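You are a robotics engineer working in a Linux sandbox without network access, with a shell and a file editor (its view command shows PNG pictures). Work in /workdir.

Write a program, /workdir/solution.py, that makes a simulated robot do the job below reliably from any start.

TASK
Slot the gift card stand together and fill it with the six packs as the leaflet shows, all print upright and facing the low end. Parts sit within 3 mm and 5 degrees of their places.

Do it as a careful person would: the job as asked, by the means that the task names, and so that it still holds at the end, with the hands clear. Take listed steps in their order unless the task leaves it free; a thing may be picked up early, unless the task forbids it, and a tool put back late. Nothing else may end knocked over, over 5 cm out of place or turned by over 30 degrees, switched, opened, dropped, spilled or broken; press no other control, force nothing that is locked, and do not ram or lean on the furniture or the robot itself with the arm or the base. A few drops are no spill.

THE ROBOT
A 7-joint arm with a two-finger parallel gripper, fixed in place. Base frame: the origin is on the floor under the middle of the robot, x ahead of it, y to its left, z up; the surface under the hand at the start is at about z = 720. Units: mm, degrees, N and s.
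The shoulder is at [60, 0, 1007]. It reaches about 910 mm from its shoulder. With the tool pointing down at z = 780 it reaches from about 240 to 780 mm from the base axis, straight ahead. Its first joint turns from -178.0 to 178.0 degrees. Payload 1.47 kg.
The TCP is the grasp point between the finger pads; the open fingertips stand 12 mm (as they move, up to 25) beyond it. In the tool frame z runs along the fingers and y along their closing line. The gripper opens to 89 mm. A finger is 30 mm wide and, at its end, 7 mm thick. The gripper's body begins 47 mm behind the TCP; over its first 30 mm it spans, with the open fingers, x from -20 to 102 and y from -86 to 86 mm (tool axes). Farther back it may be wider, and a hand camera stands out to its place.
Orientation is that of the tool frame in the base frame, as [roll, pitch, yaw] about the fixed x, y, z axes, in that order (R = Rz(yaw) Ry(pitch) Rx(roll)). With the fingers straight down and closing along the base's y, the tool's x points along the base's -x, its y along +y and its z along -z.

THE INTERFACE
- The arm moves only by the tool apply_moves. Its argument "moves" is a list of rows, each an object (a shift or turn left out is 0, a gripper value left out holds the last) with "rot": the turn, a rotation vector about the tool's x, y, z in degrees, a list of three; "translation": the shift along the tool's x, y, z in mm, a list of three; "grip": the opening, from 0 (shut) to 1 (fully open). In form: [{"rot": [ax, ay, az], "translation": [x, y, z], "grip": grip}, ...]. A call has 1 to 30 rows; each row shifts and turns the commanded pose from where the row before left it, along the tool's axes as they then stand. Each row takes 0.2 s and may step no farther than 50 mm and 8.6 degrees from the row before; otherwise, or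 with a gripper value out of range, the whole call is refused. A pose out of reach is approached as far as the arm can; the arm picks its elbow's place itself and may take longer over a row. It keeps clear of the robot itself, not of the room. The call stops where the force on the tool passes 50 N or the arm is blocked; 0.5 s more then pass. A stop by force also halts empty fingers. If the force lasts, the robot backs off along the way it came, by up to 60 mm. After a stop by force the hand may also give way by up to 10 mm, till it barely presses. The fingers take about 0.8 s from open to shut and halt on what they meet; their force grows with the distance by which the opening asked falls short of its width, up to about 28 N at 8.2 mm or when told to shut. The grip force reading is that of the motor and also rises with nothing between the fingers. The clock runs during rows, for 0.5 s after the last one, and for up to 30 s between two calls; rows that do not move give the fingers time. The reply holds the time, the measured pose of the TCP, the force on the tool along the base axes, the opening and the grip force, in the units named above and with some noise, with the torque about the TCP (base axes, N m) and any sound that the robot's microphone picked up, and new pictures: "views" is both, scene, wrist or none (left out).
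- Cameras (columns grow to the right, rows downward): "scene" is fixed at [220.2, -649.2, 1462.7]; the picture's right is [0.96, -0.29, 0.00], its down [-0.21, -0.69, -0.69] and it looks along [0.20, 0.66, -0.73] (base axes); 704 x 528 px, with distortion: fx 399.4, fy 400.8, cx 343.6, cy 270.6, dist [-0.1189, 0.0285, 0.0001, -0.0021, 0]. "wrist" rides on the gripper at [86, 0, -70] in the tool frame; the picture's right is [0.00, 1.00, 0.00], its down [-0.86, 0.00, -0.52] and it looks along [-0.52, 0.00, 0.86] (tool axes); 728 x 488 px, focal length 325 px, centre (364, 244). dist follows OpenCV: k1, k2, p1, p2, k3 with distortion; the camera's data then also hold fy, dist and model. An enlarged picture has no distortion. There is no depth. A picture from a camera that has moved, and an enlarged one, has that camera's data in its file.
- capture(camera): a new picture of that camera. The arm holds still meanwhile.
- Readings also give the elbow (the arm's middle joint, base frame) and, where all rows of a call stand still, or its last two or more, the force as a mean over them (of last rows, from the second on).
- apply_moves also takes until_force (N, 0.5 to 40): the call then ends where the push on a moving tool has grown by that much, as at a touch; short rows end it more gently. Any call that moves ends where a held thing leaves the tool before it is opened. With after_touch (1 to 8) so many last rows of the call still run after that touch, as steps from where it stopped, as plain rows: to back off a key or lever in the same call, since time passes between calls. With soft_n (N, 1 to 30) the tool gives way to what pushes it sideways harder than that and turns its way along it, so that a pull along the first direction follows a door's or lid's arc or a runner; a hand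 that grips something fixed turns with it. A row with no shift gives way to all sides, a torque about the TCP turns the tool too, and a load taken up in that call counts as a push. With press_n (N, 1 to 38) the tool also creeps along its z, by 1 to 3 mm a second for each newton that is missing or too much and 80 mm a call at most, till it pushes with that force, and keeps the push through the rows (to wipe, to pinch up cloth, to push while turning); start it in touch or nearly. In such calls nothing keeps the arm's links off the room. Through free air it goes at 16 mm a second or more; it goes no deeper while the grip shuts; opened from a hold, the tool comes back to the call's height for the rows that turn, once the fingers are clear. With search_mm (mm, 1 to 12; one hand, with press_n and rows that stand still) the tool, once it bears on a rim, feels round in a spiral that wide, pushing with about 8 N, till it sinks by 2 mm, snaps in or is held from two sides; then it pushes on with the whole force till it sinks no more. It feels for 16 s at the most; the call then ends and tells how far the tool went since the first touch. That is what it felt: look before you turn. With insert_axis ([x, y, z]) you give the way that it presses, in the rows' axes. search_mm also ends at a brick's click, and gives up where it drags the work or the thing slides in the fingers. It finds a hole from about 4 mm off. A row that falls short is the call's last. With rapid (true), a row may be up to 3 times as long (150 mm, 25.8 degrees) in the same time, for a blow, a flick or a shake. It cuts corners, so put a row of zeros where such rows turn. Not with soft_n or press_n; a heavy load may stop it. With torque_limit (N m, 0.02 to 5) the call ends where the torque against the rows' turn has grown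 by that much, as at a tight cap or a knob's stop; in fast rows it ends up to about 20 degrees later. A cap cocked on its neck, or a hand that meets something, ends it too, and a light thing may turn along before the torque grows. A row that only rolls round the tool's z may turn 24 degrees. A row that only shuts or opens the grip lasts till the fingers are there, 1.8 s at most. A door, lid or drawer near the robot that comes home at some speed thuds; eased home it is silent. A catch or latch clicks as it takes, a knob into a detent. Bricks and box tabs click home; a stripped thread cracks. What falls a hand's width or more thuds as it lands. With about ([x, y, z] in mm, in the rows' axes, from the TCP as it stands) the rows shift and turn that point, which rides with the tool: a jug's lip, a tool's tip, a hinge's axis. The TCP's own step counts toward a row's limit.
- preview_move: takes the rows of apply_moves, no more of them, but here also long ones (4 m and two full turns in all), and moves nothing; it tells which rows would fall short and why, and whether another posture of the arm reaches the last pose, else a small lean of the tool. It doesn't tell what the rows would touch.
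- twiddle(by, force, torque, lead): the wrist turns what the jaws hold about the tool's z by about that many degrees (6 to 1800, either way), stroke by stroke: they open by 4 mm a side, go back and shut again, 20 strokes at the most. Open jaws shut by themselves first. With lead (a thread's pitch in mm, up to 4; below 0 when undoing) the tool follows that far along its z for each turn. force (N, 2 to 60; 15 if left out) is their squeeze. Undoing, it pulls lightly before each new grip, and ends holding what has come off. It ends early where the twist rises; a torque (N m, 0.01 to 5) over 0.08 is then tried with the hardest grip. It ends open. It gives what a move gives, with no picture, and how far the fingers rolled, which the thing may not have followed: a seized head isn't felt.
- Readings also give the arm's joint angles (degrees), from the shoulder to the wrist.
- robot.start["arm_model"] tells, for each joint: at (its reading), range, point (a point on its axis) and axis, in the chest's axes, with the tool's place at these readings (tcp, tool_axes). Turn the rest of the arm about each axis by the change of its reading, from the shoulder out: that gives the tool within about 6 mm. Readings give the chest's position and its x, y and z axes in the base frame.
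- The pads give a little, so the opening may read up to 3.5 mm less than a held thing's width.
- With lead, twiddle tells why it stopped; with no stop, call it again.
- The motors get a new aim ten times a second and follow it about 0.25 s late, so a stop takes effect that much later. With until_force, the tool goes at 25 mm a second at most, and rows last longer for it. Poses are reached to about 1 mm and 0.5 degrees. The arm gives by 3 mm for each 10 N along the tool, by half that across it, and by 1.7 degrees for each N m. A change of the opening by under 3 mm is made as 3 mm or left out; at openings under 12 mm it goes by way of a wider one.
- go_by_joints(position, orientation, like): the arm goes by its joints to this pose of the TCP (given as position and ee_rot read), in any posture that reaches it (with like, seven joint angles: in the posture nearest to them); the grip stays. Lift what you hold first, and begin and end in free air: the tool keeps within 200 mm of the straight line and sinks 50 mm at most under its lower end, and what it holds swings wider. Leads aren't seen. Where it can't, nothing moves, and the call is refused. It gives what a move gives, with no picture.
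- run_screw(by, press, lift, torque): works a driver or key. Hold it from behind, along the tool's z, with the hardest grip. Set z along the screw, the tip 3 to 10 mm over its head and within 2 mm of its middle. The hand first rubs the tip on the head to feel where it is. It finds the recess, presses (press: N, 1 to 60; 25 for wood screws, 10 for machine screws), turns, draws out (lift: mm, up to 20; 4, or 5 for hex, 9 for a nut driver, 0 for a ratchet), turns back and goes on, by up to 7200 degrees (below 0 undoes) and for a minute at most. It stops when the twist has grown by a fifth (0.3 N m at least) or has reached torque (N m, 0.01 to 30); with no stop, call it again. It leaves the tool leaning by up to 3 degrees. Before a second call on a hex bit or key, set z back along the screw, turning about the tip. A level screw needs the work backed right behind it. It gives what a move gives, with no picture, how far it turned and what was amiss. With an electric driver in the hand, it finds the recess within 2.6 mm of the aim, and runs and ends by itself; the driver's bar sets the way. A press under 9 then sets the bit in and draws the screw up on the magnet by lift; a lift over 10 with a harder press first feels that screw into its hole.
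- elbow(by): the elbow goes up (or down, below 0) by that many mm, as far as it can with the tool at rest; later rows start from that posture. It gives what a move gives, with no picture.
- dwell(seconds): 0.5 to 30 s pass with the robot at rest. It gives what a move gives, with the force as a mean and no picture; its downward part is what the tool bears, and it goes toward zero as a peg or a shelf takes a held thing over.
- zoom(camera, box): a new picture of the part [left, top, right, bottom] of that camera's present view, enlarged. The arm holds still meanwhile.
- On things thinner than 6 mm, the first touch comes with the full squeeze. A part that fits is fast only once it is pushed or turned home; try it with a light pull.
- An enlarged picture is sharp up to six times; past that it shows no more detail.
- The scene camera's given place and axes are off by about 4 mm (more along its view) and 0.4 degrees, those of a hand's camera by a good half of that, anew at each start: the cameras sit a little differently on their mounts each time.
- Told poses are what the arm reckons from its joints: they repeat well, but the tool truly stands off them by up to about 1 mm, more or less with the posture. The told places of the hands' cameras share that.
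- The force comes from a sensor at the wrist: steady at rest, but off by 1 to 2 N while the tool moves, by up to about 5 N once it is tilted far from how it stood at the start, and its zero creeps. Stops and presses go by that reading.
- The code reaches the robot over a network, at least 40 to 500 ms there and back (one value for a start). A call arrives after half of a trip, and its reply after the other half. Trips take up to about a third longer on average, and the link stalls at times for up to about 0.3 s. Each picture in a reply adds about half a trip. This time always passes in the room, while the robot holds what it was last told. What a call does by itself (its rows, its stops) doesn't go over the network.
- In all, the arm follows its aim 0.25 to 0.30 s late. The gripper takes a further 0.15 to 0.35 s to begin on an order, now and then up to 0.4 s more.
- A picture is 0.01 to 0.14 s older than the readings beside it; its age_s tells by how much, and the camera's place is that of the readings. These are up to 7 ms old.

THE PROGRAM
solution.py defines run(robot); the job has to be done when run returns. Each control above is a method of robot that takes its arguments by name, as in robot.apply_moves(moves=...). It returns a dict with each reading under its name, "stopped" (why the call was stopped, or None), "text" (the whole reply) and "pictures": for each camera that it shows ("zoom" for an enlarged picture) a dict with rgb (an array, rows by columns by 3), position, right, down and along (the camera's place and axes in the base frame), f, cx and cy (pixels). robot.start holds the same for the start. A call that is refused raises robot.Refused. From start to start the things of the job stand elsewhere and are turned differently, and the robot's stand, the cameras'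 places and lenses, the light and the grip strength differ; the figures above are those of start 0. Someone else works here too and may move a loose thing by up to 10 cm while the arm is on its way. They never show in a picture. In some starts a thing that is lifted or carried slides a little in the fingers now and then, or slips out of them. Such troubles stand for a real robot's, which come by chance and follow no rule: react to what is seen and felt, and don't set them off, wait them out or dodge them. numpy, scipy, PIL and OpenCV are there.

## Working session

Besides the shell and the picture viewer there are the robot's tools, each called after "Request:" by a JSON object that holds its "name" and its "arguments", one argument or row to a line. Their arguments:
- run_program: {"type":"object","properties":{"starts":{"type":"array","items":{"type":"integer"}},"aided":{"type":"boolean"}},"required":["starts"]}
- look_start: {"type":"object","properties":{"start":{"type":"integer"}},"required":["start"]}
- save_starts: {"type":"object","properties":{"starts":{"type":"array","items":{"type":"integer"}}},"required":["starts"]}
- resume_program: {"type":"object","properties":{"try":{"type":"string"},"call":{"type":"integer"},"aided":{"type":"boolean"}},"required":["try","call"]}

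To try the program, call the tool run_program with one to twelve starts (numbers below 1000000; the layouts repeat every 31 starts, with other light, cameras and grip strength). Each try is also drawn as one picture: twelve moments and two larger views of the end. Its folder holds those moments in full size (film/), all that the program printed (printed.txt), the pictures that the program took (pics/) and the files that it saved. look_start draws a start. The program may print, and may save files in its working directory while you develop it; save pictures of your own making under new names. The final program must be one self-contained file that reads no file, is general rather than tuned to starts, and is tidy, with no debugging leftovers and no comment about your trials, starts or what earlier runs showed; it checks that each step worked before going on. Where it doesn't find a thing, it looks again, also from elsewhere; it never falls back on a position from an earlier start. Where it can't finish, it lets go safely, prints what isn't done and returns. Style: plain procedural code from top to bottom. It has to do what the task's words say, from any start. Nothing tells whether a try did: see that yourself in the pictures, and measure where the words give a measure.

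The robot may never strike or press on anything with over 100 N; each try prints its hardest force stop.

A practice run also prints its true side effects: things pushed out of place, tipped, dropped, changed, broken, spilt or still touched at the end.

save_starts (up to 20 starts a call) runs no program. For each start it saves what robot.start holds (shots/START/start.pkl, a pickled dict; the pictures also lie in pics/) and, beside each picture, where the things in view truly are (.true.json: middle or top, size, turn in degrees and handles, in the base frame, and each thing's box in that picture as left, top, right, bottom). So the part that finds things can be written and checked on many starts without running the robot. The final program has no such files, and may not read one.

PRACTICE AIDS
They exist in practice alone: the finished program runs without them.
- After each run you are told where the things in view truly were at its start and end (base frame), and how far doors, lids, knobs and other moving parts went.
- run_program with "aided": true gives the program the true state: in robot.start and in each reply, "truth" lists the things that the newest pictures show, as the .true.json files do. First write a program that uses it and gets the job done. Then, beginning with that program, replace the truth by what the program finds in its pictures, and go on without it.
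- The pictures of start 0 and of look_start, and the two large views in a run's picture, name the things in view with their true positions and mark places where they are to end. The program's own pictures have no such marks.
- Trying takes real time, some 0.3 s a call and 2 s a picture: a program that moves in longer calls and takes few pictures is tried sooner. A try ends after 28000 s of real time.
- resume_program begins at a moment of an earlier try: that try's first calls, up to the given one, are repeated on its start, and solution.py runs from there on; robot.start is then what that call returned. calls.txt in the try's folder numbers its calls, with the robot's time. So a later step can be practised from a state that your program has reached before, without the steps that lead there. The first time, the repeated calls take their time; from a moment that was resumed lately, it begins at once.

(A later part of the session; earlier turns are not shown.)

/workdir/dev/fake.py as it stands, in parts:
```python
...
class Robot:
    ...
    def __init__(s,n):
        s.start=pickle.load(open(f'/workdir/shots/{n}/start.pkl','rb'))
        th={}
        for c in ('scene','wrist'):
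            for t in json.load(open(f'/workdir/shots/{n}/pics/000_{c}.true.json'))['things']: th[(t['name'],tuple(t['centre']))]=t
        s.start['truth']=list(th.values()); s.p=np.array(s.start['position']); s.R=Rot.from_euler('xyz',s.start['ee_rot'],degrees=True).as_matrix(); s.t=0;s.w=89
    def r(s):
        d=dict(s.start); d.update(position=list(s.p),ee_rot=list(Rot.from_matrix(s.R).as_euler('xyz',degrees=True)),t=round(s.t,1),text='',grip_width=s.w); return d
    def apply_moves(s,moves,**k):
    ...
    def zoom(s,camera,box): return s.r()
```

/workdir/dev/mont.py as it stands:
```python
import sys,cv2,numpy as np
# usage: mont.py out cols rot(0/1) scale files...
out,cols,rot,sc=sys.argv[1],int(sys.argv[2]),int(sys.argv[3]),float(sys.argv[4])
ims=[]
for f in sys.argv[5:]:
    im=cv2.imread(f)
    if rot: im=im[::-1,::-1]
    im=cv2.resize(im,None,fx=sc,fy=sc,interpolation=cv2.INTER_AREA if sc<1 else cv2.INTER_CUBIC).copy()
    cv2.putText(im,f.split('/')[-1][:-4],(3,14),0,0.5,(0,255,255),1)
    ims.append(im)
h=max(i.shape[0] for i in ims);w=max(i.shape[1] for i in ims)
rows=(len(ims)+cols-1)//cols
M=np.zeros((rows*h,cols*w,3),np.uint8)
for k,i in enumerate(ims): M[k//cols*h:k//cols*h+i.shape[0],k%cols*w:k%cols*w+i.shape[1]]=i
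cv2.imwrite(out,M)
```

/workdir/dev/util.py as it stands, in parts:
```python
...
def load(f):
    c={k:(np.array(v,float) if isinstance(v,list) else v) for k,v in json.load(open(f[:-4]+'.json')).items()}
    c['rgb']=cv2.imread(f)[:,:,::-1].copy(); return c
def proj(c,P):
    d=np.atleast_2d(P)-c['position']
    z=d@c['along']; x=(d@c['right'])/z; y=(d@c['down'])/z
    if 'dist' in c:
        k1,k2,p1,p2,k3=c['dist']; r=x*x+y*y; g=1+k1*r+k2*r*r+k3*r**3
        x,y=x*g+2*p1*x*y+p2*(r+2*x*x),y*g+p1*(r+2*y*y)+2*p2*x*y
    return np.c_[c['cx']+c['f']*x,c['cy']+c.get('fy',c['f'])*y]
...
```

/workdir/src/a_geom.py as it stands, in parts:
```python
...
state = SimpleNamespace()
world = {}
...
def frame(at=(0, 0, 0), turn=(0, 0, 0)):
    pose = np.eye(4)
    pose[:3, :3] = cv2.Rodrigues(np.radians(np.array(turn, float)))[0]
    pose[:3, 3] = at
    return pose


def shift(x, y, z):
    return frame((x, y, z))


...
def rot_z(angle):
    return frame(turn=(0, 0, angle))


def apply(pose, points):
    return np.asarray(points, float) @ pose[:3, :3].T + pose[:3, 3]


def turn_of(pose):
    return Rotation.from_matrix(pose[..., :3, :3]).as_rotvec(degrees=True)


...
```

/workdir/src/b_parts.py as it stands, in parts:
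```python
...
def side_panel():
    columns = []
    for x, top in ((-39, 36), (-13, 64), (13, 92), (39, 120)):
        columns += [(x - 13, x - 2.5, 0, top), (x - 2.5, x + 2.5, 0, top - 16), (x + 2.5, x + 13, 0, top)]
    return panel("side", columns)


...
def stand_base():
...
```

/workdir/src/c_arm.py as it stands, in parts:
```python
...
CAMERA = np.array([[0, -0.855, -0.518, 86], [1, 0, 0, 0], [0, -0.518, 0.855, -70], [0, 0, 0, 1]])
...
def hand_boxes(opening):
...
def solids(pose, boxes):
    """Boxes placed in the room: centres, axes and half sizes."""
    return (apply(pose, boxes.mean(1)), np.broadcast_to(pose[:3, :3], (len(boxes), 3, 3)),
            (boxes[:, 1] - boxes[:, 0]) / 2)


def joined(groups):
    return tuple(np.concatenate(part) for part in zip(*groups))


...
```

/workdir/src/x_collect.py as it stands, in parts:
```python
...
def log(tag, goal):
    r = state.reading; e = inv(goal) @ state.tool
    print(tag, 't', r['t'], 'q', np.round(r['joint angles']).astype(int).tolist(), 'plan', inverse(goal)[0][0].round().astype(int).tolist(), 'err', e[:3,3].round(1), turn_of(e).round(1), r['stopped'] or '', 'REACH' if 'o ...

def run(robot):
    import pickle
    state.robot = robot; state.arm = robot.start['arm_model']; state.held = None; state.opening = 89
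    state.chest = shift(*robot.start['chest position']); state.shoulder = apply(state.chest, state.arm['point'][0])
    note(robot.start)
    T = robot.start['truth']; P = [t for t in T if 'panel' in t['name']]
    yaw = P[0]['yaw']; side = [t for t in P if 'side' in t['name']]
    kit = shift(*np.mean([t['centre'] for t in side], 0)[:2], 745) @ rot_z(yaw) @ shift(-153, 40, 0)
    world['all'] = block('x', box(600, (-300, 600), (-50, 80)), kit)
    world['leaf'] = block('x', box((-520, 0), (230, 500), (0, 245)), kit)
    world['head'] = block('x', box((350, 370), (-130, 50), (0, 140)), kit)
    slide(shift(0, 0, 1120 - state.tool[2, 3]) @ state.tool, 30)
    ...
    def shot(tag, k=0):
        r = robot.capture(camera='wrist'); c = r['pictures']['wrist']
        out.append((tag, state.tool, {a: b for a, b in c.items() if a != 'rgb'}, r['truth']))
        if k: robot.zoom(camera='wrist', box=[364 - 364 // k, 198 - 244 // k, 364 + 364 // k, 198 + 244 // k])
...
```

Request:
{"name": "run_program", "arguments": {
  "starts": [5,10],
  "aided": true
}}

```text
start 5: the program ran to its end; ended at 98 s after 34 calls; force stops 0; side effects: none; picture: runs/011_start5/film.png
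truly, at the start (base frame, mm): stepped side panel middle [470.0, -155.0, 789.0], turned -90.0 degrees; stepped side panel middle [470.0, -201.0, 789.0], turned -90.0 degrees; low front panel middle [470.0, -247.0, 747.0], turned 180.0 degrees; divider panel middle [470.0, -293.0, 761.0], turned 180.0 degrees; divider panel middle [470.0, -339.0, 761.0], turned 180.0 degrees; tall header panel middle [470.0, -385.0, 805.0], turned 180.0 degrees; gift card pack middle [616.0, 47.0, 771.0], turned -27.0 degrees; gift card pack middle [598.0, 266.0, 771.0], turned -174.0 degrees; gift card pack middle [398.0, 187.0, 771.0], turned -146.0 degrees; gift card pack middle [678.0, 171.0, 762.0], turned 79.0 degrees; gift card pack middle [405.0, 298.0, 771.0], turned -148.0 degrees; gift card pack middle [576.0, 153.0, 771.0], turned -40.0 degrees; stepped stand base middle [510.0, -25.0, 771.0], turned -90.0 degrees; card stand kit board middle [510.0, -25.0, 732.0], turned -90.0 degrees
truly, at the end (base frame, mm): stepped side panel middle [470.0, -155.0, 789.0], turned -90.0 degrees; stepped side panel middle [470.0, -201.0, 789.0], turned -90.0 degrees; low front panel middle [470.0, -247.0, 747.0], turned 180.0 degrees; divider panel middle [470.0, -293.0, 761.0], turned 180.0 degrees; divider panel middle [470.0, -339.0, 761.0], turned 180.0 degrees; tall header panel middle [470.0, -385.0, 805.0], turned 180.0 degrees; gift card pack middle [616.0, 47.0, 771.0], turned -27.0 degrees; gift card pack middle [598.0, 266.0, 771.0], turned -174.0 degrees; gift card pack middle [398.0, 187.0, 771.0], turned -146.0 degrees; gift card pack middle [678.0, 171.0, 762.0], turned 79.0 degrees; gift card pack middle [405.0, 298.0, 771.0], turned -148.0 degrees; gift card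 pack middle [576.0, 153.0, 771.0], turned -40.0 degrees; stepped stand base middle [510.0, -25.0, 771.0], turned -90.0 degrees; card stand kit board middle [510.0, -25.0, 732.0], turned -90.0 degrees
over t 8.3 q [-4, 8, 1, 59, 2, 116, -148] plan [-3, 8, 0, 59, 2, 116, -148] err [-0.3  0.2  0.2] [ 0.2 -0.1  0. ]  
over t 12.3 q [26, 8, 25, 59, -2, 116, -145] plan [47, 8, 0, 59, 2, 116, -148] err [ 0.   0.1 -1.3] [-0.  -0.1  0.1]  
baseTrue t 19.3 q [-16, 28, 17, 81, -6, 95, -175] plan [-3, 27, 0, 81, 0, 95, -180] err [-0.3  0.9  1.2] [-0.3 -0.1 -0.1]  
baseTrue t 23.9 q [-12, -5, 13, 123, -1, 61, -100] plan [2, -5, 0, 123, -2, 61, -99] err [-0.1 -0.2 -0.4] [0.3 0.  0.1]  
baseFalse t 23.9 q [-12, -5, 13, 123, -1, 61, -100] plan [-3, -38, 0, 160, 0, 33, -180] err [-92.5  32.9  11.6] [15.9 17.2 73.8]  
baseTrue t 37.4 q [-22, -5, 13, 124, 4, 61, 98] plan [-8, -5, 0, 123, 2, 61, 99] err [-0.4  0.1  0.5] [ 0.2 -0.  -0.3]  
packsTrue t 40.8 q [-18, -11, 19, 113, 5, 76, 122] plan [3, -10, 0, 113, 2, 76, 125] err [ 0.3  0.3 -0.3] [ 0.1 -0.1 -0. ]  
packsTrue t 44.6 q [-4, 6, 31, 96, -2, 78, 130] plan [25, 5, 0, 96, 2, 78, 127] err [-0.4 -0.6  0.3] [-0.2  0.2  0.3]  
packsTrue t 60.4 q [-16, 9, 61, 96, -10, 78, -122] plan [40, 5, 0, 96, -2, 78, -127] err [ 0.9 -0.4 -0.3] [-0.2  0.1 -0.4]  
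packsTrue t 64.1 q [-27, -14, 43, 113, 9, 76, -134] plan [22, -10, 0, 113, -2, 76, -125] err [-0.1  0.3  0.1] [-0.1 -0.1 -0. ]  
rackTrue t 70.9 q [-60, 1, -6, 147, 92, 52, -142] plan [-66, 1, 0, 147, 93, 52, -142] err [ 0.8  0.1 -1.8] [-0.2 -0.1 -0.3]  
plusTrue t 74.9 q [-43, 33, 6, 97, 41, 95, -141] plan [-38, 32, 0, 97, 43, 96, -142] err [-0.5  0.3 -0.6] [0.2 0.4 0.2]  
rackTrue t 79.1 q [-57, 1, -8, 147, 93, 52, -142] plan [-66, 1, 0, 147, 93, 52, -142] err [ 0.3 -0.5 -0.7] [-0.1  0.1 -0.1]  
minusTrue t 92.0 q [15, 27, 22, 104, -52, 98, 145] plan [34, 25, 0, 105, -46, 93, 140] err [ 0.1 -0.8  0.9] [-0.1 -0.1  0.2]  
homeTrue t 97.9 q [-9, -14, 5, 127, 1, 67, 175] plan [-4, -14, 0, 127, 0, 67, 176] err [-0.5 -0.3 -0.3] [ 0.2 -0.  -0.2]

start 10: the program ran to its end; ended at 84 s after 34 calls; force stops 0; side effects: none; picture: runs/011_start10/film.png
truly, at the start (base frame, mm): stepped side panel middle [654.0, 152.0, 789.0], turned -45.0 degrees; stepped side panel middle [687.0, 119.0, 789.0], turned -45.0 degrees; low front panel middle [719.0, 87.0, 747.0], turned -135.0 degrees; divider panel middle [752.0, 54.0, 761.0], turned -135.0 degrees; divider panel middle [784.0, 22.0, 761.0], turned -135.0 degrees; tall header panel middle [817.0, -11.0, 805.0], turned -135.0 degrees; gift card pack middle [492.0, 391.0, 771.0], turned -128.0 degrees; gift card pack middle [615.0, 414.0, 771.0], turned -47.0 degrees; gift card pack middle [337.0, 349.0, 771.0], turned -122.0 degrees; gift card pack middle [420.0, 612.0, 771.0], turned -134.0 degrees; gift card pack middle [399.0, 336.0, 771.0], turned -143.0 degrees; gift card pack middle [542.0, 532.0, 771.0], turned 91.0 degrees
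truly, at the end (base frame, mm): stepped side panel middle [654.0, 152.0, 789.0], turned -45.0 degrees; stepped side panel middle [687.0, 119.0, 789.0], turned -45.0 degrees; low front panel middle [719.0, 87.0, 747.0], turned -135.0 degrees; divider panel middle [752.0, 54.0, 761.0], turned -135.0 degrees; divider panel middle [784.0, 22.0, 761.0], turned -135.0 degrees; tall header panel middle [817.0, -11.0, 805.0], turned -135.0 degrees; gift card pack middle [492.0, 391.0, 771.0], turned -128.0 degrees; gift card pack middle [615.0, 414.0, 771.0], turned -47.0 degrees; gift card pack middle [337.0, 349.0, 771.0], turned -122.0 degrees; gift card pack middle [420.0, 612.0, 771.0], turned -134.0 degrees; gift card pack middle [399.0, 336.0, 771.0], turned -143.0 degrees; gift card pack middle [542.0, 532.0, 771.0], turned 91.0 degrees; stepped stand base middle [590.0, 272.0, 771.0], turned -45.0 degrees; card stand kit board middle [590.0, 272.0, 732.0], turned -45.0 degrees
over t 3.5 q [-2, 8, -2, 59, 2, 116, -148] plan [-3, 8, 0, 59, 2, 116, -148] err [-0.1 -0.4  0.1] [0.1 0.  0.1]  
over t 7.4 q [28, 8, 23, 59, -1, 116, -145] plan [47, 8, 0, 59, 2, 116, -148] err [ 1.1  0.3 -0. ] [-0.1  0.1 -0.1]  
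baseFalse t 7.4 q [28, 8, 23, 59, -1, 116, -145] plan [27, 103, 0, 36, 0, 165, -180] err [ 331.3  154.  -174.6] [ -2.8 -19.8  11.8]  
baseTrue t 12.0 q [22, 24, 11, 87, -7, 69, -98] plan [31, 23, 0, 88, -2, 69, -100] err [-1.3  0.9 -0.9] [-0.1  0.1  0. ]  
baseTrue t 16.4 q [57, -6, -30, 136, -7, 27, -175] plan [27, -5, 0, 136, 0, 27, 180] err [-0.2 -0.1  0.5] [ 0.1 -0.3 -0.2]  
baseTrue t 33.6 q [61, 32, -51, 87, 27, 74, 85] plan [23, 23, 0, 88, 2, 69, 100] err [ 0.2  0.1 -0.2] [0.1 0.1 0.1]  
packsTrue t 36.6 q [81, 20, -60, 88, 19, 82, 116] plan [33, 11, 0, 88, 2, 79, 127] err [-0.  -0.5 -0.2] [-0.1 -0.   0.1]  
packsTrue t 40.0 q [91, 21, -50, 83, 18, 83, 117] plan [52, 15, 0, 84, 2, 80, 128] err [-0.  -0.4 -0.4] [0.  0.1 0.1]  
packsTrue t 55.6 q [76, 15, -12, 84, 2, 80, -130] plan [66, 15, 0, 84, -2, 80, -128] err [ 0.3  0.2 -0.8] [-0.2  0.3  0. ]  
packsTrue t 59.0 q [67, 12, -23, 88, 3, 79, -131] plan [47, 11, 0, 88, -2, 79, -127] err [-0.5  0.9  0.4] [-0.2  0.  -0. ]  
rackTrue t 66.0 q [12, 34, -34, 107, 98, 63, -127] plan [-16, 30, 0, 106, 87, 49, -128] err [ 0.7  0.3 -2.1] [ 0.   0.  -0.3]  
plusFalse t 66.0 q [12, 34, -34, 107, 98, 63, -127] plan [-1, 105, 0, 36, 75, 141, -83] err [-111.1 -141.5 -155.6] [-77.9  -0.2  44.7]  
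rackTrue t 67.2 q [12, 35, -33, 106, 99, 63, -126] plan [-16, 30, 0, 106, 87, 49, -128] err [0.3 0.6 0.4] [-0.2 -0.2  0.3]  
minusTrue t 79.5 q [111, 67, -76, 100, 4, 58, 92] plan [58, 33, 0, 95, -59, 81, 128] err [ 0.   1.7 -0.6] [0.1 0.1 0.1]  
homeTrue t 83.7 q [84, 42, -83, 91, 42, 85, 134] plan [26, 14, 0, 94, 0, 71, 161] err [-1.1 -0.3 -0.4] [-0.3  0.1  0. ]
```

```bash
cd /workdir; ls runs/011_start10/pics/*.png runs/011_start10; python3 dev/mont.py dev/a.png 3 1 0.7 $(ls runs/011_start10/pics/*.png | grep -v 000_ | grep -v scene | head -15)
```

```text
runs/011_start10/pics/000_scene.png
runs/011_start10/pics/000_wrist.png
runs/011_start10/pics/003_wrist.png
runs/011_start10/pics/006_wrist.png
runs/011_start10/pics/007_scene.png
runs/011_start10/pics/008_wrist.png
runs/011_start10/pics/009_zoom.png
runs/011_start10/pics/011_wrist.png
runs/011_start10/pics/012_zoom.png
runs/011_start10/pics/015_wrist.png
runs/011_start10/pics/016_zoom.png
runs/011_start10/pics/022_wrist.png
runs/011_start10/pics/023_zoom.png
runs/011_start10/pics/026_wrist.png
runs/011_start10/pics/028_wrist.png
runs/011_start10/pics/034_wrist.png
runs/011_start10/pics/037_wrist.png

runs/011_start10:
calls.txt
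film
film.png
pics
printed.txt
solution.py
views.pkl
```

View /workdir/dev/a.png

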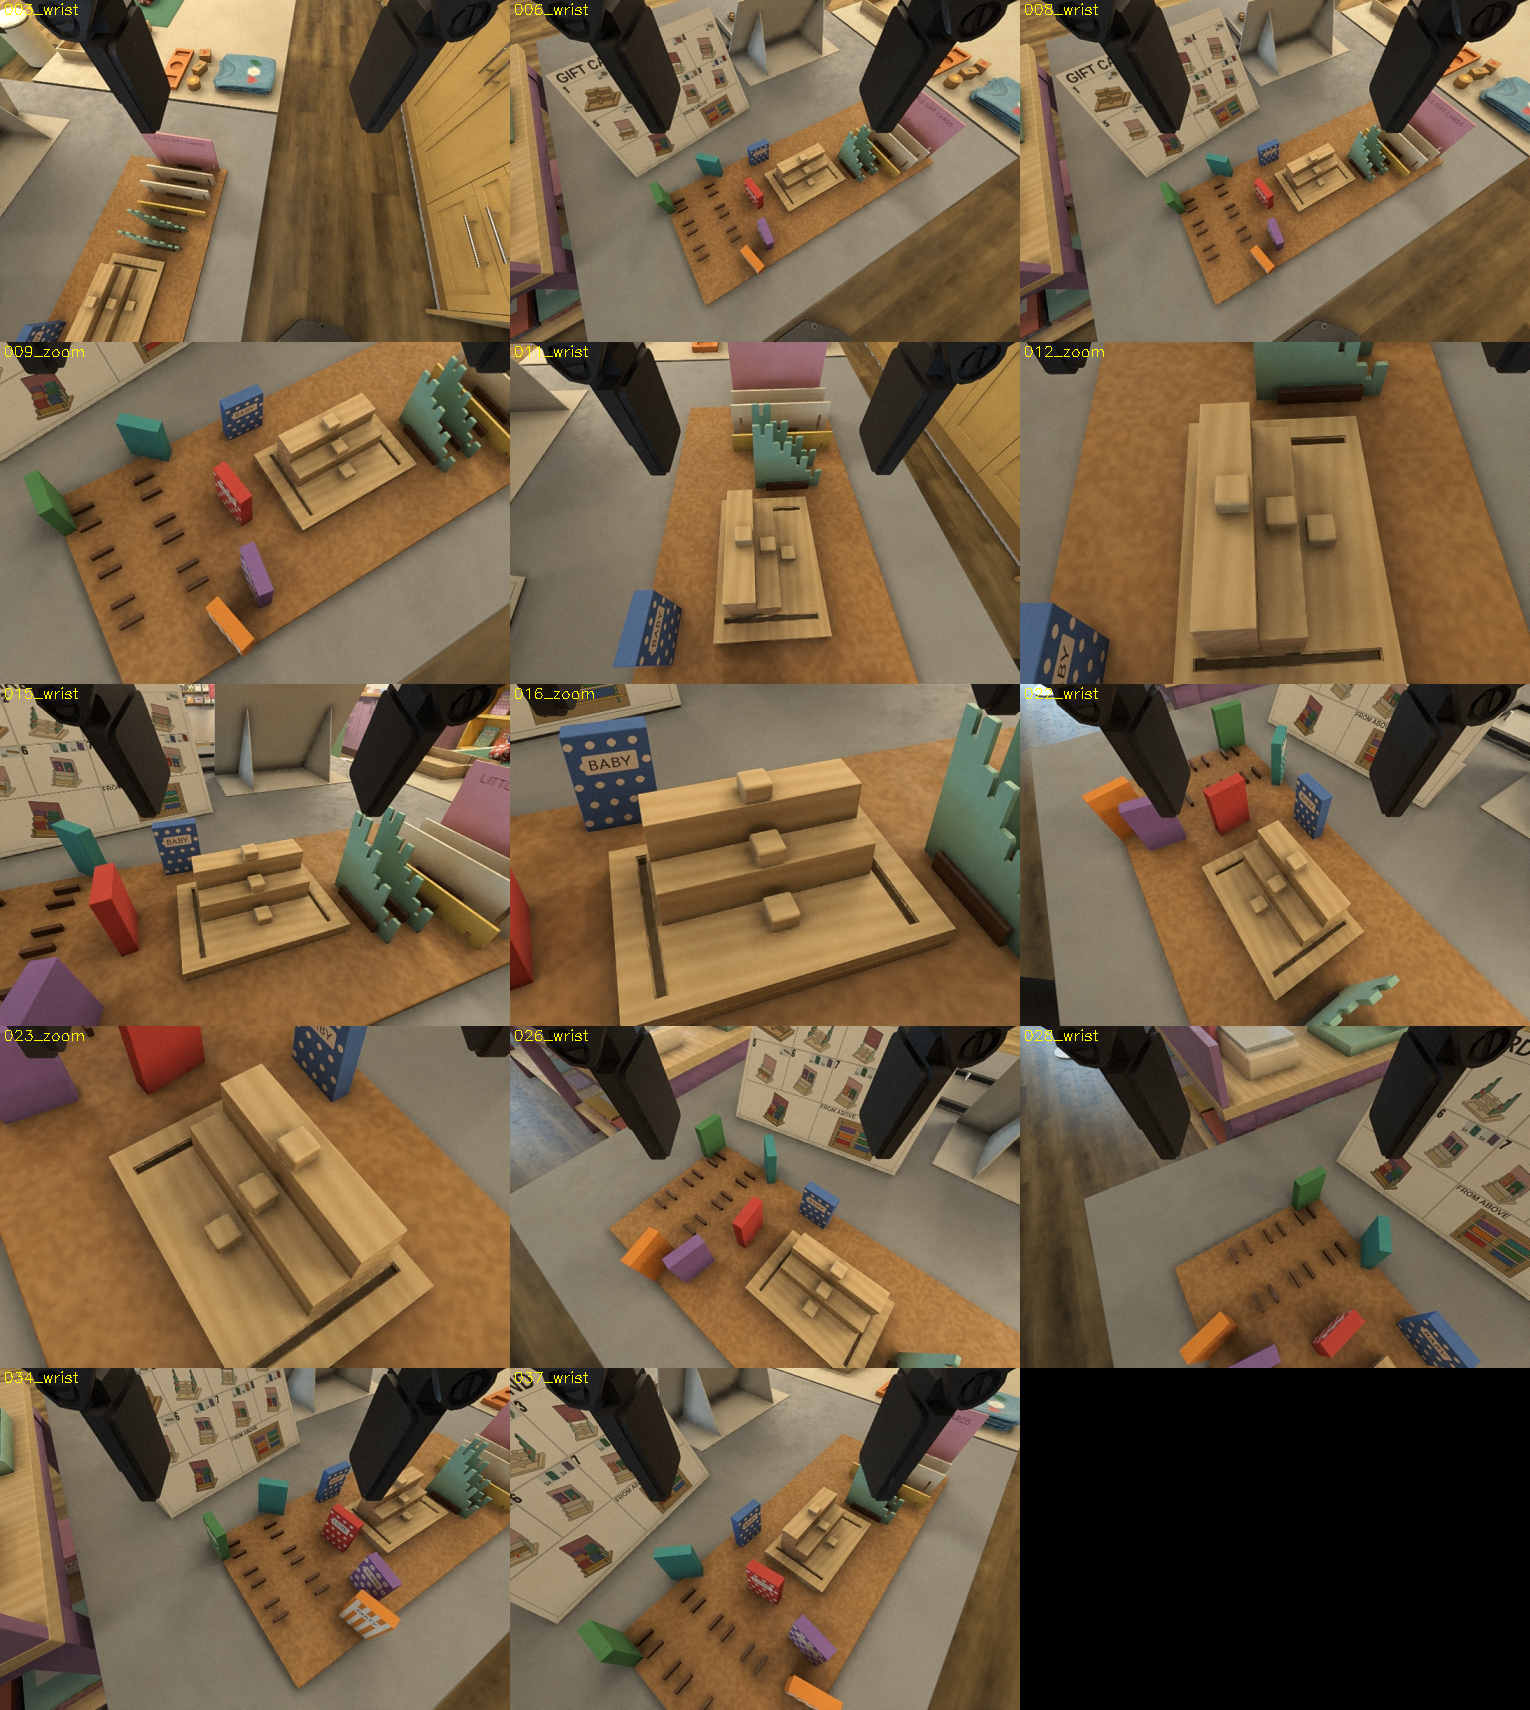

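```bash
cd /workdir/dev; cat > col.py <<'EOF'
from util import *
import pickle
names=['red','blue','orange','green','purple','teal']
out={}
def samp(c,P):
    p=proj(c,P);H,W=c['rgb'].shape[:2]
    ok=(p[:,0]>1)&(p[:,0]<W-2)&(p[:,1]>1)&(p[:,1]<H*0.6)
    p=p[ok].astype(int); return c['rgb'][p[:,1],p[:,0]].astype(float)
for s in range(34):
    c=load(f'../shots/{s}/pics/000_wrist.png')
    T=json.load(open(f'../shots/{s}/pics/000_scene.true.json'))['things']
    side=[t for t in T if t['name']=='stepped side panel']; a=np.radians(side[0]['yaw'])
    u=np.array([np.cos(a),np.sin(a),0]); v=np.array([-u[1],u[0],0]); o=np.array(side[0]['centre'])-130*u+40*v; o[2]=729
    g=np.array([o+i*u+j*v-[0,0,9] for i in range(-350,351,10) for j in (-175,-190,-205)]); g=samp(c,g)
    k=samp(c,np.array([o+i*u+j*v for i in range(-350,351,10) for j in (-140,-120,-100)]))
    if len(g)<20: print(s,'nogrey'); continue
    g=np.median(g,0); 
    f=lambda x:(np.log(x[...,0]/x[...,1]),np.log(x[...,2]/x[...,1]),np.log(x.max(-1)))
    line=f'{s} grey {g.astype(int)} cork {np.round(f(np.median(k,0)/g),2)}'
    P=[t for t in T if 'pack' in t['name']]
    if len(P)==6:
      for n,t in zip(names,P):
        if t['tilt']: continue
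        b=np.radians(t['yaw']); e=np.array([np.cos(b),np.sin(b),0])
        for tag,pts in (('top',[np.array(t['centre'])+i*e+[0,0,42.5] for i in (-10,0,10)]),('mid',[np.array(t['centre'])+i*e+[0,0,j] for i in (-10,0,10) for j in (-20,0,10)])):
            x=samp(c,np.array(pts))
            if len(x)>2: out.setdefault((n,tag),[]).append(np.r_[f((np.median(x,0)+1)/g)])
    if s%3==0: print(line)
for k,v in out.items(): print(k,len(v),np.percentile(v,[15,50,85],axis=0).T.round(2).tolist())
EOF
python3 col.py
python3 - <<'EOF'
import cv2,numpy as np
im=cv2.imread('/workdir/runs/011_start10/pics/009_zoom.png')[:,:,::-1].astype(float)
H=[]
for s in (5,10):
  import glob
  for f in sorted(glob.glob(f'/workdir/runs/011_start{s}/pics/*wrist.png'))[3:]:
    im=cv2.GaussianBlur(cv2.imread(f)[:,:,::-1].astype(np.float32),(0,0),1)+4
    m=im.max(2)>50
    H.append(np.c_[np.log(im[...,0]/im[...,1])[m],np.log(im[...,2]/im[...,1])[m]])
H=np.vstack(H); h,_,_=np.histogram2d(-H[:,1],H[:,0],bins=300,range=[[-1.5,1.5],[-1.5,1.5]])
h=cv2.resize(cv2.applyColorMap((np.log1p(h)/np.log1p(h.max())*255).astype(np.uint8),cv2.COLORMAP_TURBO),None,fx=2.5,fy=2.5,interpolation=0)
for t in np.arange(-1,1.1,.5):
    p=int((t+1.5)*250); h[p,::3]=255; h[::3,p]=255
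cv2.imwrite('/workdir/dev/a.png',h)
EOF
```

```text
0 grey [134 131 120] cork [ 0.27 -0.44  0.08]
3 grey [173 172 164] cork [ 0.27 -0.41  0.03]
6 grey [139 136 126] cork [ 0.27 -0.42  0.1 ]
9 grey [132 139 139] cork [ 0.27 -0.33 -0.02]
12 nogrey
15 grey [122 117 108] cork [ 0.3  -0.42  0.11]
18 grey [138 134 118] cork [ 0.29 -0.39  0.09]
19 nogrey
21 grey [138 138 129] cork [ 0.27 -0.37  0.06]
24 grey [155 152 143] cork [ 0.28 -0.42  0.09]
27 grey [122 123 118] cork [ 0.29 -0.44  0.05]
30 grey [141 140 136] cork [ 0.27 -0.43  0.04]
33 grey [144 152 152] cork [ 0.26 -0.4   0.07]
('orange', 'top') 18 [[0.42, 0.45, 0.46], [-0.8, -0.78, -0.75], [0.39, 0.45, 0.49]]
('orange', 'mid') 20 [[0.1, 0.46, 0.54], [-0.86, -0.74, -0.1], [-0.05, 0.1, 0.41]]
('purple', 'top') 18 [[0.25, 0.27, 0.27], [0.43, 0.45, 0.47], [0.13, 0.17, 0.19]]
('purple', 'mid') 21 [[0.16, 0.26, 0.31], [0.11, 0.43, 0.51], [-0.37, -0.21, 0.16]]
('teal', 'mid') 12 [[-0.75, -0.7, -0.23], [-0.11, -0.03, 0.06], [-0.57, -0.38, -0.02]]
('red', 'top') 9 [[0.94, 0.95, 0.97], [-0.11, -0.1, -0.07], [0.32, 0.36, 0.37]]
('red', 'mid') 12 [[0.49, 1.04, 1.14], [-0.2, -0.16, -0.06], [-0.16, -0.12, -0.02]]
('blue', 'top') 4 [[-0.36, -0.35, -0.33], [0.4, 0.41, 0.44], [0.2, 0.24, 0.28]]
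('blue', 'mid') 8 [[-0.35, -0.31, -0.29], [0.38, 0.43, 0.48], [-0.37, -0.28, -0.21]]
('green', 'top') 5 [[-0.5, -0.49, -0.48], [-0.44, -0.43, -0.42], [-0.01, 0.01, 0.04]]
('green', 'mid') 6 [[-0.51, -0.48, -0.44], [-0.57, -0.55, -0.49], [-0.65, -0.6, -0.38]]
('teal', 'top') 8 [[-0.74, -0.71, -0.7], [0.01, 0.01, 0.02], [0.05, 0.08, 0.12]]
```

View /workdir/dev/a.png

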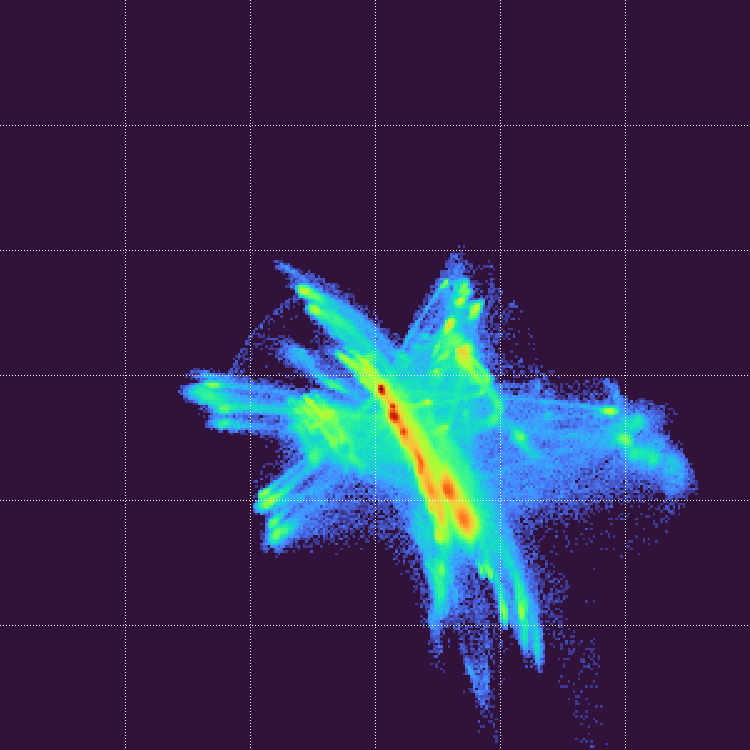

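```bash
cd /workdir/src && cat > d_vision.py <<'EOF'
# ---------------------------------------------------------------- pictures

def make_view(data, tool, opening):
    told = np.eye(4)
    told[:3] = np.c_[data["right"], data["down"], data["along"], data["position"]]
    light = np.log(cv2.GaussianBlur(data["rgb"].astype(np.float32), (0, 0), 0.8) + 8)
    return SimpleNamespace(told=told, f=data["f"], centre=np.array([data["cx"], data["cy"]]), light=light,
                           size=np.array(light.shape[1::-1]), hand=solids(tool, hand_boxes(opening)[:10]), maps={})


def picture(points=None):
    """A wrist picture, enlarged round the points if there are any."""
    whole = state.whole_view
    middle, half = whole.size / 2, whole.size / 2
    if points is not None:
        seen = apply(inv(state.tool @ CAMERA @ state.mount), points)
        pixels = np.clip(whole.centre + whole.f * seen[:, :2] / np.maximum(seen[:, 2:], 10), 0, whole.size)
        half = half * np.clip(((np.ptp(pixels, axis=0) + 50) / whole.size).max(), 0.3, 1)
        middle = np.clip((pixels.min(0) + pixels.max(0)) / 2, half, whole.size - half)
    reply = state.robot.zoom(camera="wrist", box=np.r_[middle - half, middle + half].round().astype(int).tolist())
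    return make_view(reply["pictures"]["zoom"], state.tool, max(0, state.reading["grip_width"]))


def eye(view):
    return view.told @ state.mount


def project(view, points):
    """Pixels of points that are given in the camera's own frame."""
    return view.centre + view.f * points[..., :2] / np.maximum(points[..., 2:], 1)


def in_picture(view, pixels, border=0):
    return ((pixels > border) & (pixels < view.size - border)).all(-1)


def read(image, pixels):
    """The image's values at the pixels, zero outside it."""
    flat = np.clip(pixels.reshape(-1, 2) - 0.5, -5, 5000).astype(np.float32)
    values = np.concatenate([cv2.remap(image, flat[None, k:k + 30000], None, cv2.INTER_LINEAR)[0]
                             for k in range(0, len(flat), 30000)])
    return values.reshape(pixels.shape[:-1] + image.shape[2:])


def blocked(start, points, group, grow=0.0):
    """Which of the points the solids hide from start."""
    centres, axes, half = group
    origin = np.einsum("bi,bij->bj", start - centres, axes)
    rays = np.einsum("pi,bij->pbj", points - start, axes) + 1e-9
    low, high = (-half - grow - origin) / rays, (half + grow - origin) / rays
    enter, leave = np.minimum(low, high).max(2), np.maximum(low, high).min(2)
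    return ((enter < leave) & (leave > 0) & (enter < 1)).any(1)


def hidden(view, item, points):
    """Which of these room points other things or the hand hide."""
    others = [solids(other.pose, other.boxes) for other in world.values()
              if other is not item and other.pose is not None and other.kind not in ("board", "room")]
    return blocked(eye(view)[:3, 3], points, joined(others + [view.hand]), 0.8)


# ---------------------------------------------------------------- fitting edges

def edge_samples(view, item):
    """Visible points on the thing's edges in its own frame, and the edges' normals in the picture."""
    to_camera = inv(eye(view)) @ item.pose
    starts, spans = item.edges[:, 0], item.edges[:, 1] - item.edges[:, 0]
    lengths = norm(spans, axis=1)
    distances = norm(apply(to_camera, starts + spans / 2), axis=1)
    counts = np.clip(lengths * view.f / distances / 6, 1, 50).astype(int)
    index = np.repeat(np.arange(len(counts)), counts)
    share = np.concatenate([(np.arange(count) + 0.5) / count for count in counts])
    points = starts[index] + spans[index] * (0.5 + (share - 0.5) * (1 - 2 / lengths[index]))[:, None]
    seen = apply(to_camera, points)
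    pixels = project(view, seen)
    along = project(view, apply(to_camera, points + 0.1 * spans[index] / lengths[index, None])) - pixels
    keep = in_picture(view, pixels, 4) & (seen[:, 2] > 15) & (norm(along, axis=1) * seen[:, 2] > 0.015 * view.f)
    points, along = points[keep], along[keep]
    placed = apply(item.pose, points)
    keep = ~hidden(view, item, placed) & ~blocked(eye(view)[:3, 3], placed, solids(item.pose, item.boxes), -0.02)
    return points[keep], along[keep, ::-1] * (1, -1) / norm(along[keep], axis=1, keepdims=True)


def edge_strength(view, pixels, normals, blur):
    """How clearly the picture has edges with these normals at these pixels, from 0 to 1."""
    if blur not in view.maps:
        dx, dy = (cv2.Sobel(view.light, -1, *order, scale=1 / 8) for order in ((1, 0), (0, 1)))
        doubled = np.dstack([(dx * dx - dy * dy).sum(2), 2 * (dx * dy).sum(2)])
        view.maps[blur] = cv2.GaussianBlur(doubled / (norm(doubled, axis=2, keepdims=True) + 0.002), (0, 0), blur)
    wanted = np.c_[normals[:, 0] ** 2 - normals[:, 1] ** 2, 2 * normals[:, 0] * normals[:, 1]]
    return np.maximum(0, (read(view.maps[blur], pixels) * wanted).sum(-1))


def edge_offsets(view, pixels, normals, radius):
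    """How far along each normal the likeliest edge lies, and how steep it is."""
    steps = np.arange(-radius - 1, radius + 1.01, 0.5)
    line = pixels[:, None] + normals[:, None] * steps[:, None]
    profile = sum(read(view.light, line + side * normals[:, None, ::-1] * (1, -1)) for side in (-2, 0, 2)) / 3
    slope = norm(profile[:, 2:] - profile[:, :-2], axis=2)
    before, middle, after = slope[:, :-2], slope[:, 1:-1], slope[:, 2:]
    steps = steps[2:-2]
    merit = ((middle >= before) & (middle >= after)) * np.sqrt(middle) * np.exp(-0.5 * (steps / radius) ** 2)
    best = np.arange(len(pixels)), merit.argmax(1)
    fine = 0.25 * (before - after)[best] / ((before - 2 * middle + after)[best] - 1e-6)
    return steps[best[1]] + np.clip(fine, -0.5, 0.5), middle[best] * (merit[best] > 0)


def pixel_slopes(view, item, points, normals):
    """Pixels, depths, and the change along the normals per mm and degree of the thing and of the camera."""
    to_camera = inv(eye(view)) @ item.pose
    seen = apply(to_camera, points)
    pull = np.c_[normals, -(normals * seen[:, :2]).sum(1) / seen[:, 2]] * view.f / seen[:, 2:]
    own = pull @ to_camera[:3, :3]
    return (project(view, seen), seen[:, 2], np.c_[own, np.radians(np.cross(points, own))],
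            -np.c_[pull, np.radians(np.cross(seen, pull))])


def refine(items, views, spread, radii=(3, 2, 2), mount_spread=1e-4):
    """Moves the things, and the camera on its mount, so that their edges meet those in the pictures."""
    stiffness = 1 / np.concatenate([np.broadcast_to(s, 6) for s in [spread] * len(items) + [mount_spread]]).clip(1e-4) ** 2
    moved = np.zeros(len(stiffness))
    for radius in radii:
        rows, offsets, noises = [np.zeros((0, len(moved)))], [[]], [[]]
        for (k, item), view in product(enumerate(items), views):
            points, normals = edge_samples(view, item)
            if len(points):
                pixels, depths, own, camera = pixel_slopes(view, item, points, normals)
                offset, slope = edge_offsets(view, pixels, normals, radius)
                row = np.zeros((len(points), len(moved)))
                row[:, 6 * k:6 * k + 6], row[:, -6:] = own, camera
                found = slope > 0.025
                rows.append(row[found])
                offsets.append(offset[found])
                noises.append(np.hypot(np.maximum(0.5, radius / 5), 0.2 * view.f / depths[found]))
        rows, offsets, noises = np.vstack(rows), np.concatenate(offsets), np.concatenate(noises)
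        step = np.zeros(len(moved))
        for _ in range(6):
            weighted = rows.T / (noises ** 2 + (offsets - rows @ step) ** 2) / 2
            step = np.linalg.solve(weighted @ rows + np.diag(stiffness), weighted @ offsets - stiffness * moved)
        moved += step
        for k, item in enumerate(items):
            item.pose = item.pose @ frame(*step[6 * k:6 * k + 6].reshape(2, 3))
        state.mount = state.mount @ frame(*step[-6:].reshape(2, 3))


def support(item, views):
    """How well the pictures show the thing's edges where it is taken to be, from 0 to 1."""
    strengths = [np.zeros(5)]
    for view in views:
        points, normals = edge_samples(view, item)
        if len(points):
            strengths.append(edge_strength(view, pixel_slopes(view, item, points, normals)[0], normals, 0.7))
    return np.concatenate(strengths).mean()


def frames(changes):
    poses = np.tile(np.eye(4), (len(changes), 1, 1))
    poses[:, :3, :3] = Rotation.from_rotvec(changes[:, 3:], degrees=True).as_matrix()
    poses[:, :3, 3] = changes[:, :3]
    return poses


def locate(item, views, ranges, slack=(0.5, 0.5, 0.5, 0.3, 0.3, 0.3), budget=6000):
    """Searches the ranges (shifts and turns in the thing's own frame) for its edges. Returns the support."""
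    ranges = np.array(ranges, float)
    samples = [(view, *edge_samples(view, item)) for view in views]
    samples = [(view, points[::1 + len(points) // 250], normals[::1 + len(points) // 250])
               for view, points, normals in samples if len(points)]
    if not samples:
        return 0.0
    rates = np.sqrt((np.vstack([pixel_slopes(view, item, *rest)[2] for view, *rest in samples]) ** 2).mean(0))
    for blur in (1, 1.5, 2, 3, 4, 6, 9, 13):
        counts = 2 * np.round(ranges * rates / (1.5 * blur)).astype(int) + 1
        if counts.prod() <= budget:
            break
    changes = np.array(list(product(*(np.linspace(-r, r, n) * (n > 1) for r, n in zip(ranges, counts)))))
    poses = item.pose @ frames(changes)
    scores = np.zeros(len(poses))
    for (view, points, normals), first in product(samples, range(0, len(poses), 2000)):
        to_camera = inv(eye(view)) @ poses[first:first + 2000]
        seen = points @ to_camera[:, :3, :3].transpose(0, 2, 1) + to_camera[:, None, :3, 3]
        scores[first:first + 2000] += edge_strength(view, project(view, seen), normals, blur).sum(1)
    results = []
    while len(results) < 4 and scores.max() > 0:
        best = scores.argmax()
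        scores[norm((changes - changes[best]) * rates, axis=1) < 2.5 * blur] = 0
        item.pose = poses[best]
        refine([item], views, np.maximum(ranges / 2, slack), [r for r in (13, 9, 6, 4, 3) if r <= 2 * blur + 1] + [2, 2])
        results.append((support(item, views), item.pose))
    best, item.pose = max(results, key=lambda result: result[0], default=(0.0, poses[len(poses) // 2]))
    return best


EOF
cat > /workdir/dev/off.py <<'EOF'
import sys,glob,json,pickle,time,numpy as np,cv2,os
sys.path.insert(0,'/workdir/dev')
import util
ns={}
for f in sorted(glob.glob('/workdir/src/[a-w]_*.py')): exec(compile(open(f).read(),f,'exec'),ns)
globals().update({k:v for k,v in ns.items() if not k.startswith('__')})
def init(n=0):
    st=pickle.load(open(f'/workdir/shots/{n}/start.pkl','rb'))
    state.arm=st['arm_model']; state.held=None; state.opening=89; state.mount=np.eye(4); state.grey=np.zeros(3)
    state.chest=shift(*st['chest position']); state.shoulder=apply(state.chest,state.arm['point'][0]); world.clear(); return st
def loadview(f,opening=89):
    c=util.load(f); told=np.eye(4); told[:3]=np.c_[c['right'],c['down'],c['along'],c['position']]
    v=make_view(c,told@inv(CAMERA),opening); v.rgb=c['rgb']; v.name=os.path.basename(f); return v
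def draw(v,items=None,k=1.0):
    im=cv2.resize(np.ascontiguousarray(v.rgb[:,:,::-1]),None,fx=k,fy=k,interpolation=cv2.INTER_CUBIC)
    for it in items or [t for t in world.values() if t.pose is not None and len(t.edges)]:
        P,N=edge_samples(v,it)
        if len(P):
            for x,y in project(v,apply(inv(eye(v))@it.pose,P))*k: cv2.circle(im,(int(x),int(y)),1 if k>=1.5 else 0,(0,255,255) if it.kind!='pack' else (255,255,255),-1)
    return im
def show(ims,cols=2,out='/workdir/dev/a.png',rot=True):
    h=max(i.shape[0] for i in ims);w=max(i.shape[1] for i in ims)
    M=np.zeros(((len(ims)+cols-1)//cols*h,cols*w,3),np.uint8)
    for k,i in enumerate(ims): M[k//cols*h:k//cols*h+i.shape[0],k%cols*w:k%cols*w+i.shape[1]]=i[::-1,::-1] if rot else i
    cv2.imwrite(out,M)
def desc(T): return np.r_[T[:3,3],turn_of(T)].round(2).tolist()
def ortho(v,pose,xr,yr,s):
    X,Y=np.meshgrid(np.arange(xr[0],xr[1],1/s),np.arange(yr[1],yr[0],-1/s))
    return read(np.ascontiguousarray(v.rgb[:,:,::-1]),project(v,apply(inv(eye(v))@pose,np.dstack([X,Y,0*X]))))
EOF
cd /workdir/dev; cat > t1.py <<'EOF'
from off import *
for s in (5,10):
    init(s); kit,out=pickle.load(open(f'../runs/011_start{s}/views.pkl','rb'))
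    Z=[loadview(f) for f in sorted(glob.glob(f'../runs/011_start{s}/pics/*zoom.png'))]
    W=[loadview(f) for f in sorted(glob.glob(f'../runs/011_start{s}/pics/*wrist.png'))][1:]
    b=world['base']=stand_base(); b.pose=kit@frame((6,-5,0),(0,0,1))
    for n,u,it in (('s1',130,side_panel()),('s2',176,side_panel())): it.pose=kit@shift(u,-40,-16)@rot_z(90); world[n]=it
    t=time.time()
    for v in Z+W[2:6]:
        b.pose=kit@frame((6,-5,0),(0,0,1)); sc=locate(b,[v],(20,20,8,0,0,3)); print(v.name,round(sc,2),desc(inv(kit)@b.pose))
    print(time.time()-t)
    b.pose=kit.copy()
    refine([b],Z,(10,10,10,.1,.1,2),(13,9,6,4,3,2,2),(4,4,6,.5,.5,.5))
    print('mount',desc(state.mount),desc(inv(kit)@b.pose),support(b,Z),time.time()-t)
    for n in ('s1','s2'):
        print(locate(world[n],Z,(4,4,0,0,0,1)),desc(inv(kit@shift(130,-40,-16)@rot_z(90))@world[n].pose))
    refine([b,world['s1'],world['s2']],Z+W[2:],(10,10,10,.1,.1,2),(3,2,2),(4,4,6,.5,.5,.5))
    print('mount',desc(state.mount),desc(inv(kit)@b.pose),support(b,Z),time.time()-t)
    pickle.dump(state.mount,open(f'mount{s}.pkl','wb'))
show([draw(v) for v in Z])
EOF
python3 t1.py
```

```text
011_zoom.png 0.82 [-0.89, -2.77, 1.82, 0.07, 0.23, -0.09]
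014_zoom.png 0.75 [-2.16, -0.68, -0.56, -0.06, 0.01, 0.03]
017_zoom.png 0.76 [-2.15, -0.69, -0.59, -0.08, 0.0, 0.03]
023_zoom.png 0.74 [1.74, -1.76, 0.36, -0.19, 0.25, -0.05]
010_wrist.png 0.8 [-0.92, -2.71, 2.34, 0.04, 0.17, -0.1]
013_wrist.png 0.74 [-3.05, -0.64, 0.74, 0.21, 0.0, 0.01]
016_wrist.png 0.74 [-2.92, -0.68, 0.77, 0.21, 0.03, -0.0]
021_wrist.png 0.75 [2.42, -1.79, 1.48, 0.12, 0.18, -0.01]
1.6642796993255615
mount [0.62, 2.16, 0.84, 0.02, -0.19, -0.11] [-0.21, -0.65, 0.82, -0.02, 0.16, -0.01] 0.7674590330409601 1.8922083377838135
0.7643652560377235 [-0.6, 0.12, -0.03, -0.01, 0.17, -0.02]
0.7669721543280201 [-0.29, -45.93, -0.08, -0.12, -0.15, -0.09]
mount [0.4, 2.03, 1.02, -0.0, -0.13, -0.23] [-0.23, -0.64, 0.73, 0.01, 0.16, 0.12] 0.7665108096563665 2.432394504547119
009_zoom.png 0.76 [-3.24, -6.9, 6.31, -0.02, 0.02, 0.29]
012_zoom.png 0.75 [-6.87, -2.17, 4.31, 0.15, -0.06, 0.19]
016_zoom.png 0.81 [-0.54, -8.63, 2.99, -0.09, -0.1, 0.15]
023_zoom.png 0.76 [6.33, -1.71, 5.39, 0.02, -0.03, 0.22]
008_wrist.png 0.7 [-2.9, -6.53, 4.93, 0.07, -0.09, 0.31]
011_wrist.png 0.75 [-7.24, -2.16, 5.19, 0.09, 0.1, 0.23]
015_wrist.png 0.8 [-0.49, -8.58, 3.08, 0.11, -0.15, 0.12]
022_wrist.png 0.77 [6.48, -1.81, 5.89, 0.08, -0.01, 0.25]
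1.4894359111785889
mount [3.09, 1.96, 7.46, -0.19, -0.17, 0.23] [-0.53, -0.13, 0.56, 0.14, 0.0, -0.08] 0.7726671046595304 1.7041630744934082
0.7059544374040576 [-0.3, 0.53, 0.49, 0.1, -0.04, -0.21]
0.6692688407714249 [-0.22, -45.87, -0.09, 0.0, -0.05, -0.15]
mount [3.27, 1.9, 7.61, -0.19, -0.19, 0.13] [-0.51, -0.13, 0.43, 0.13, -0.05, -0.01] 0.7715140722572844 2.239060163497925
```

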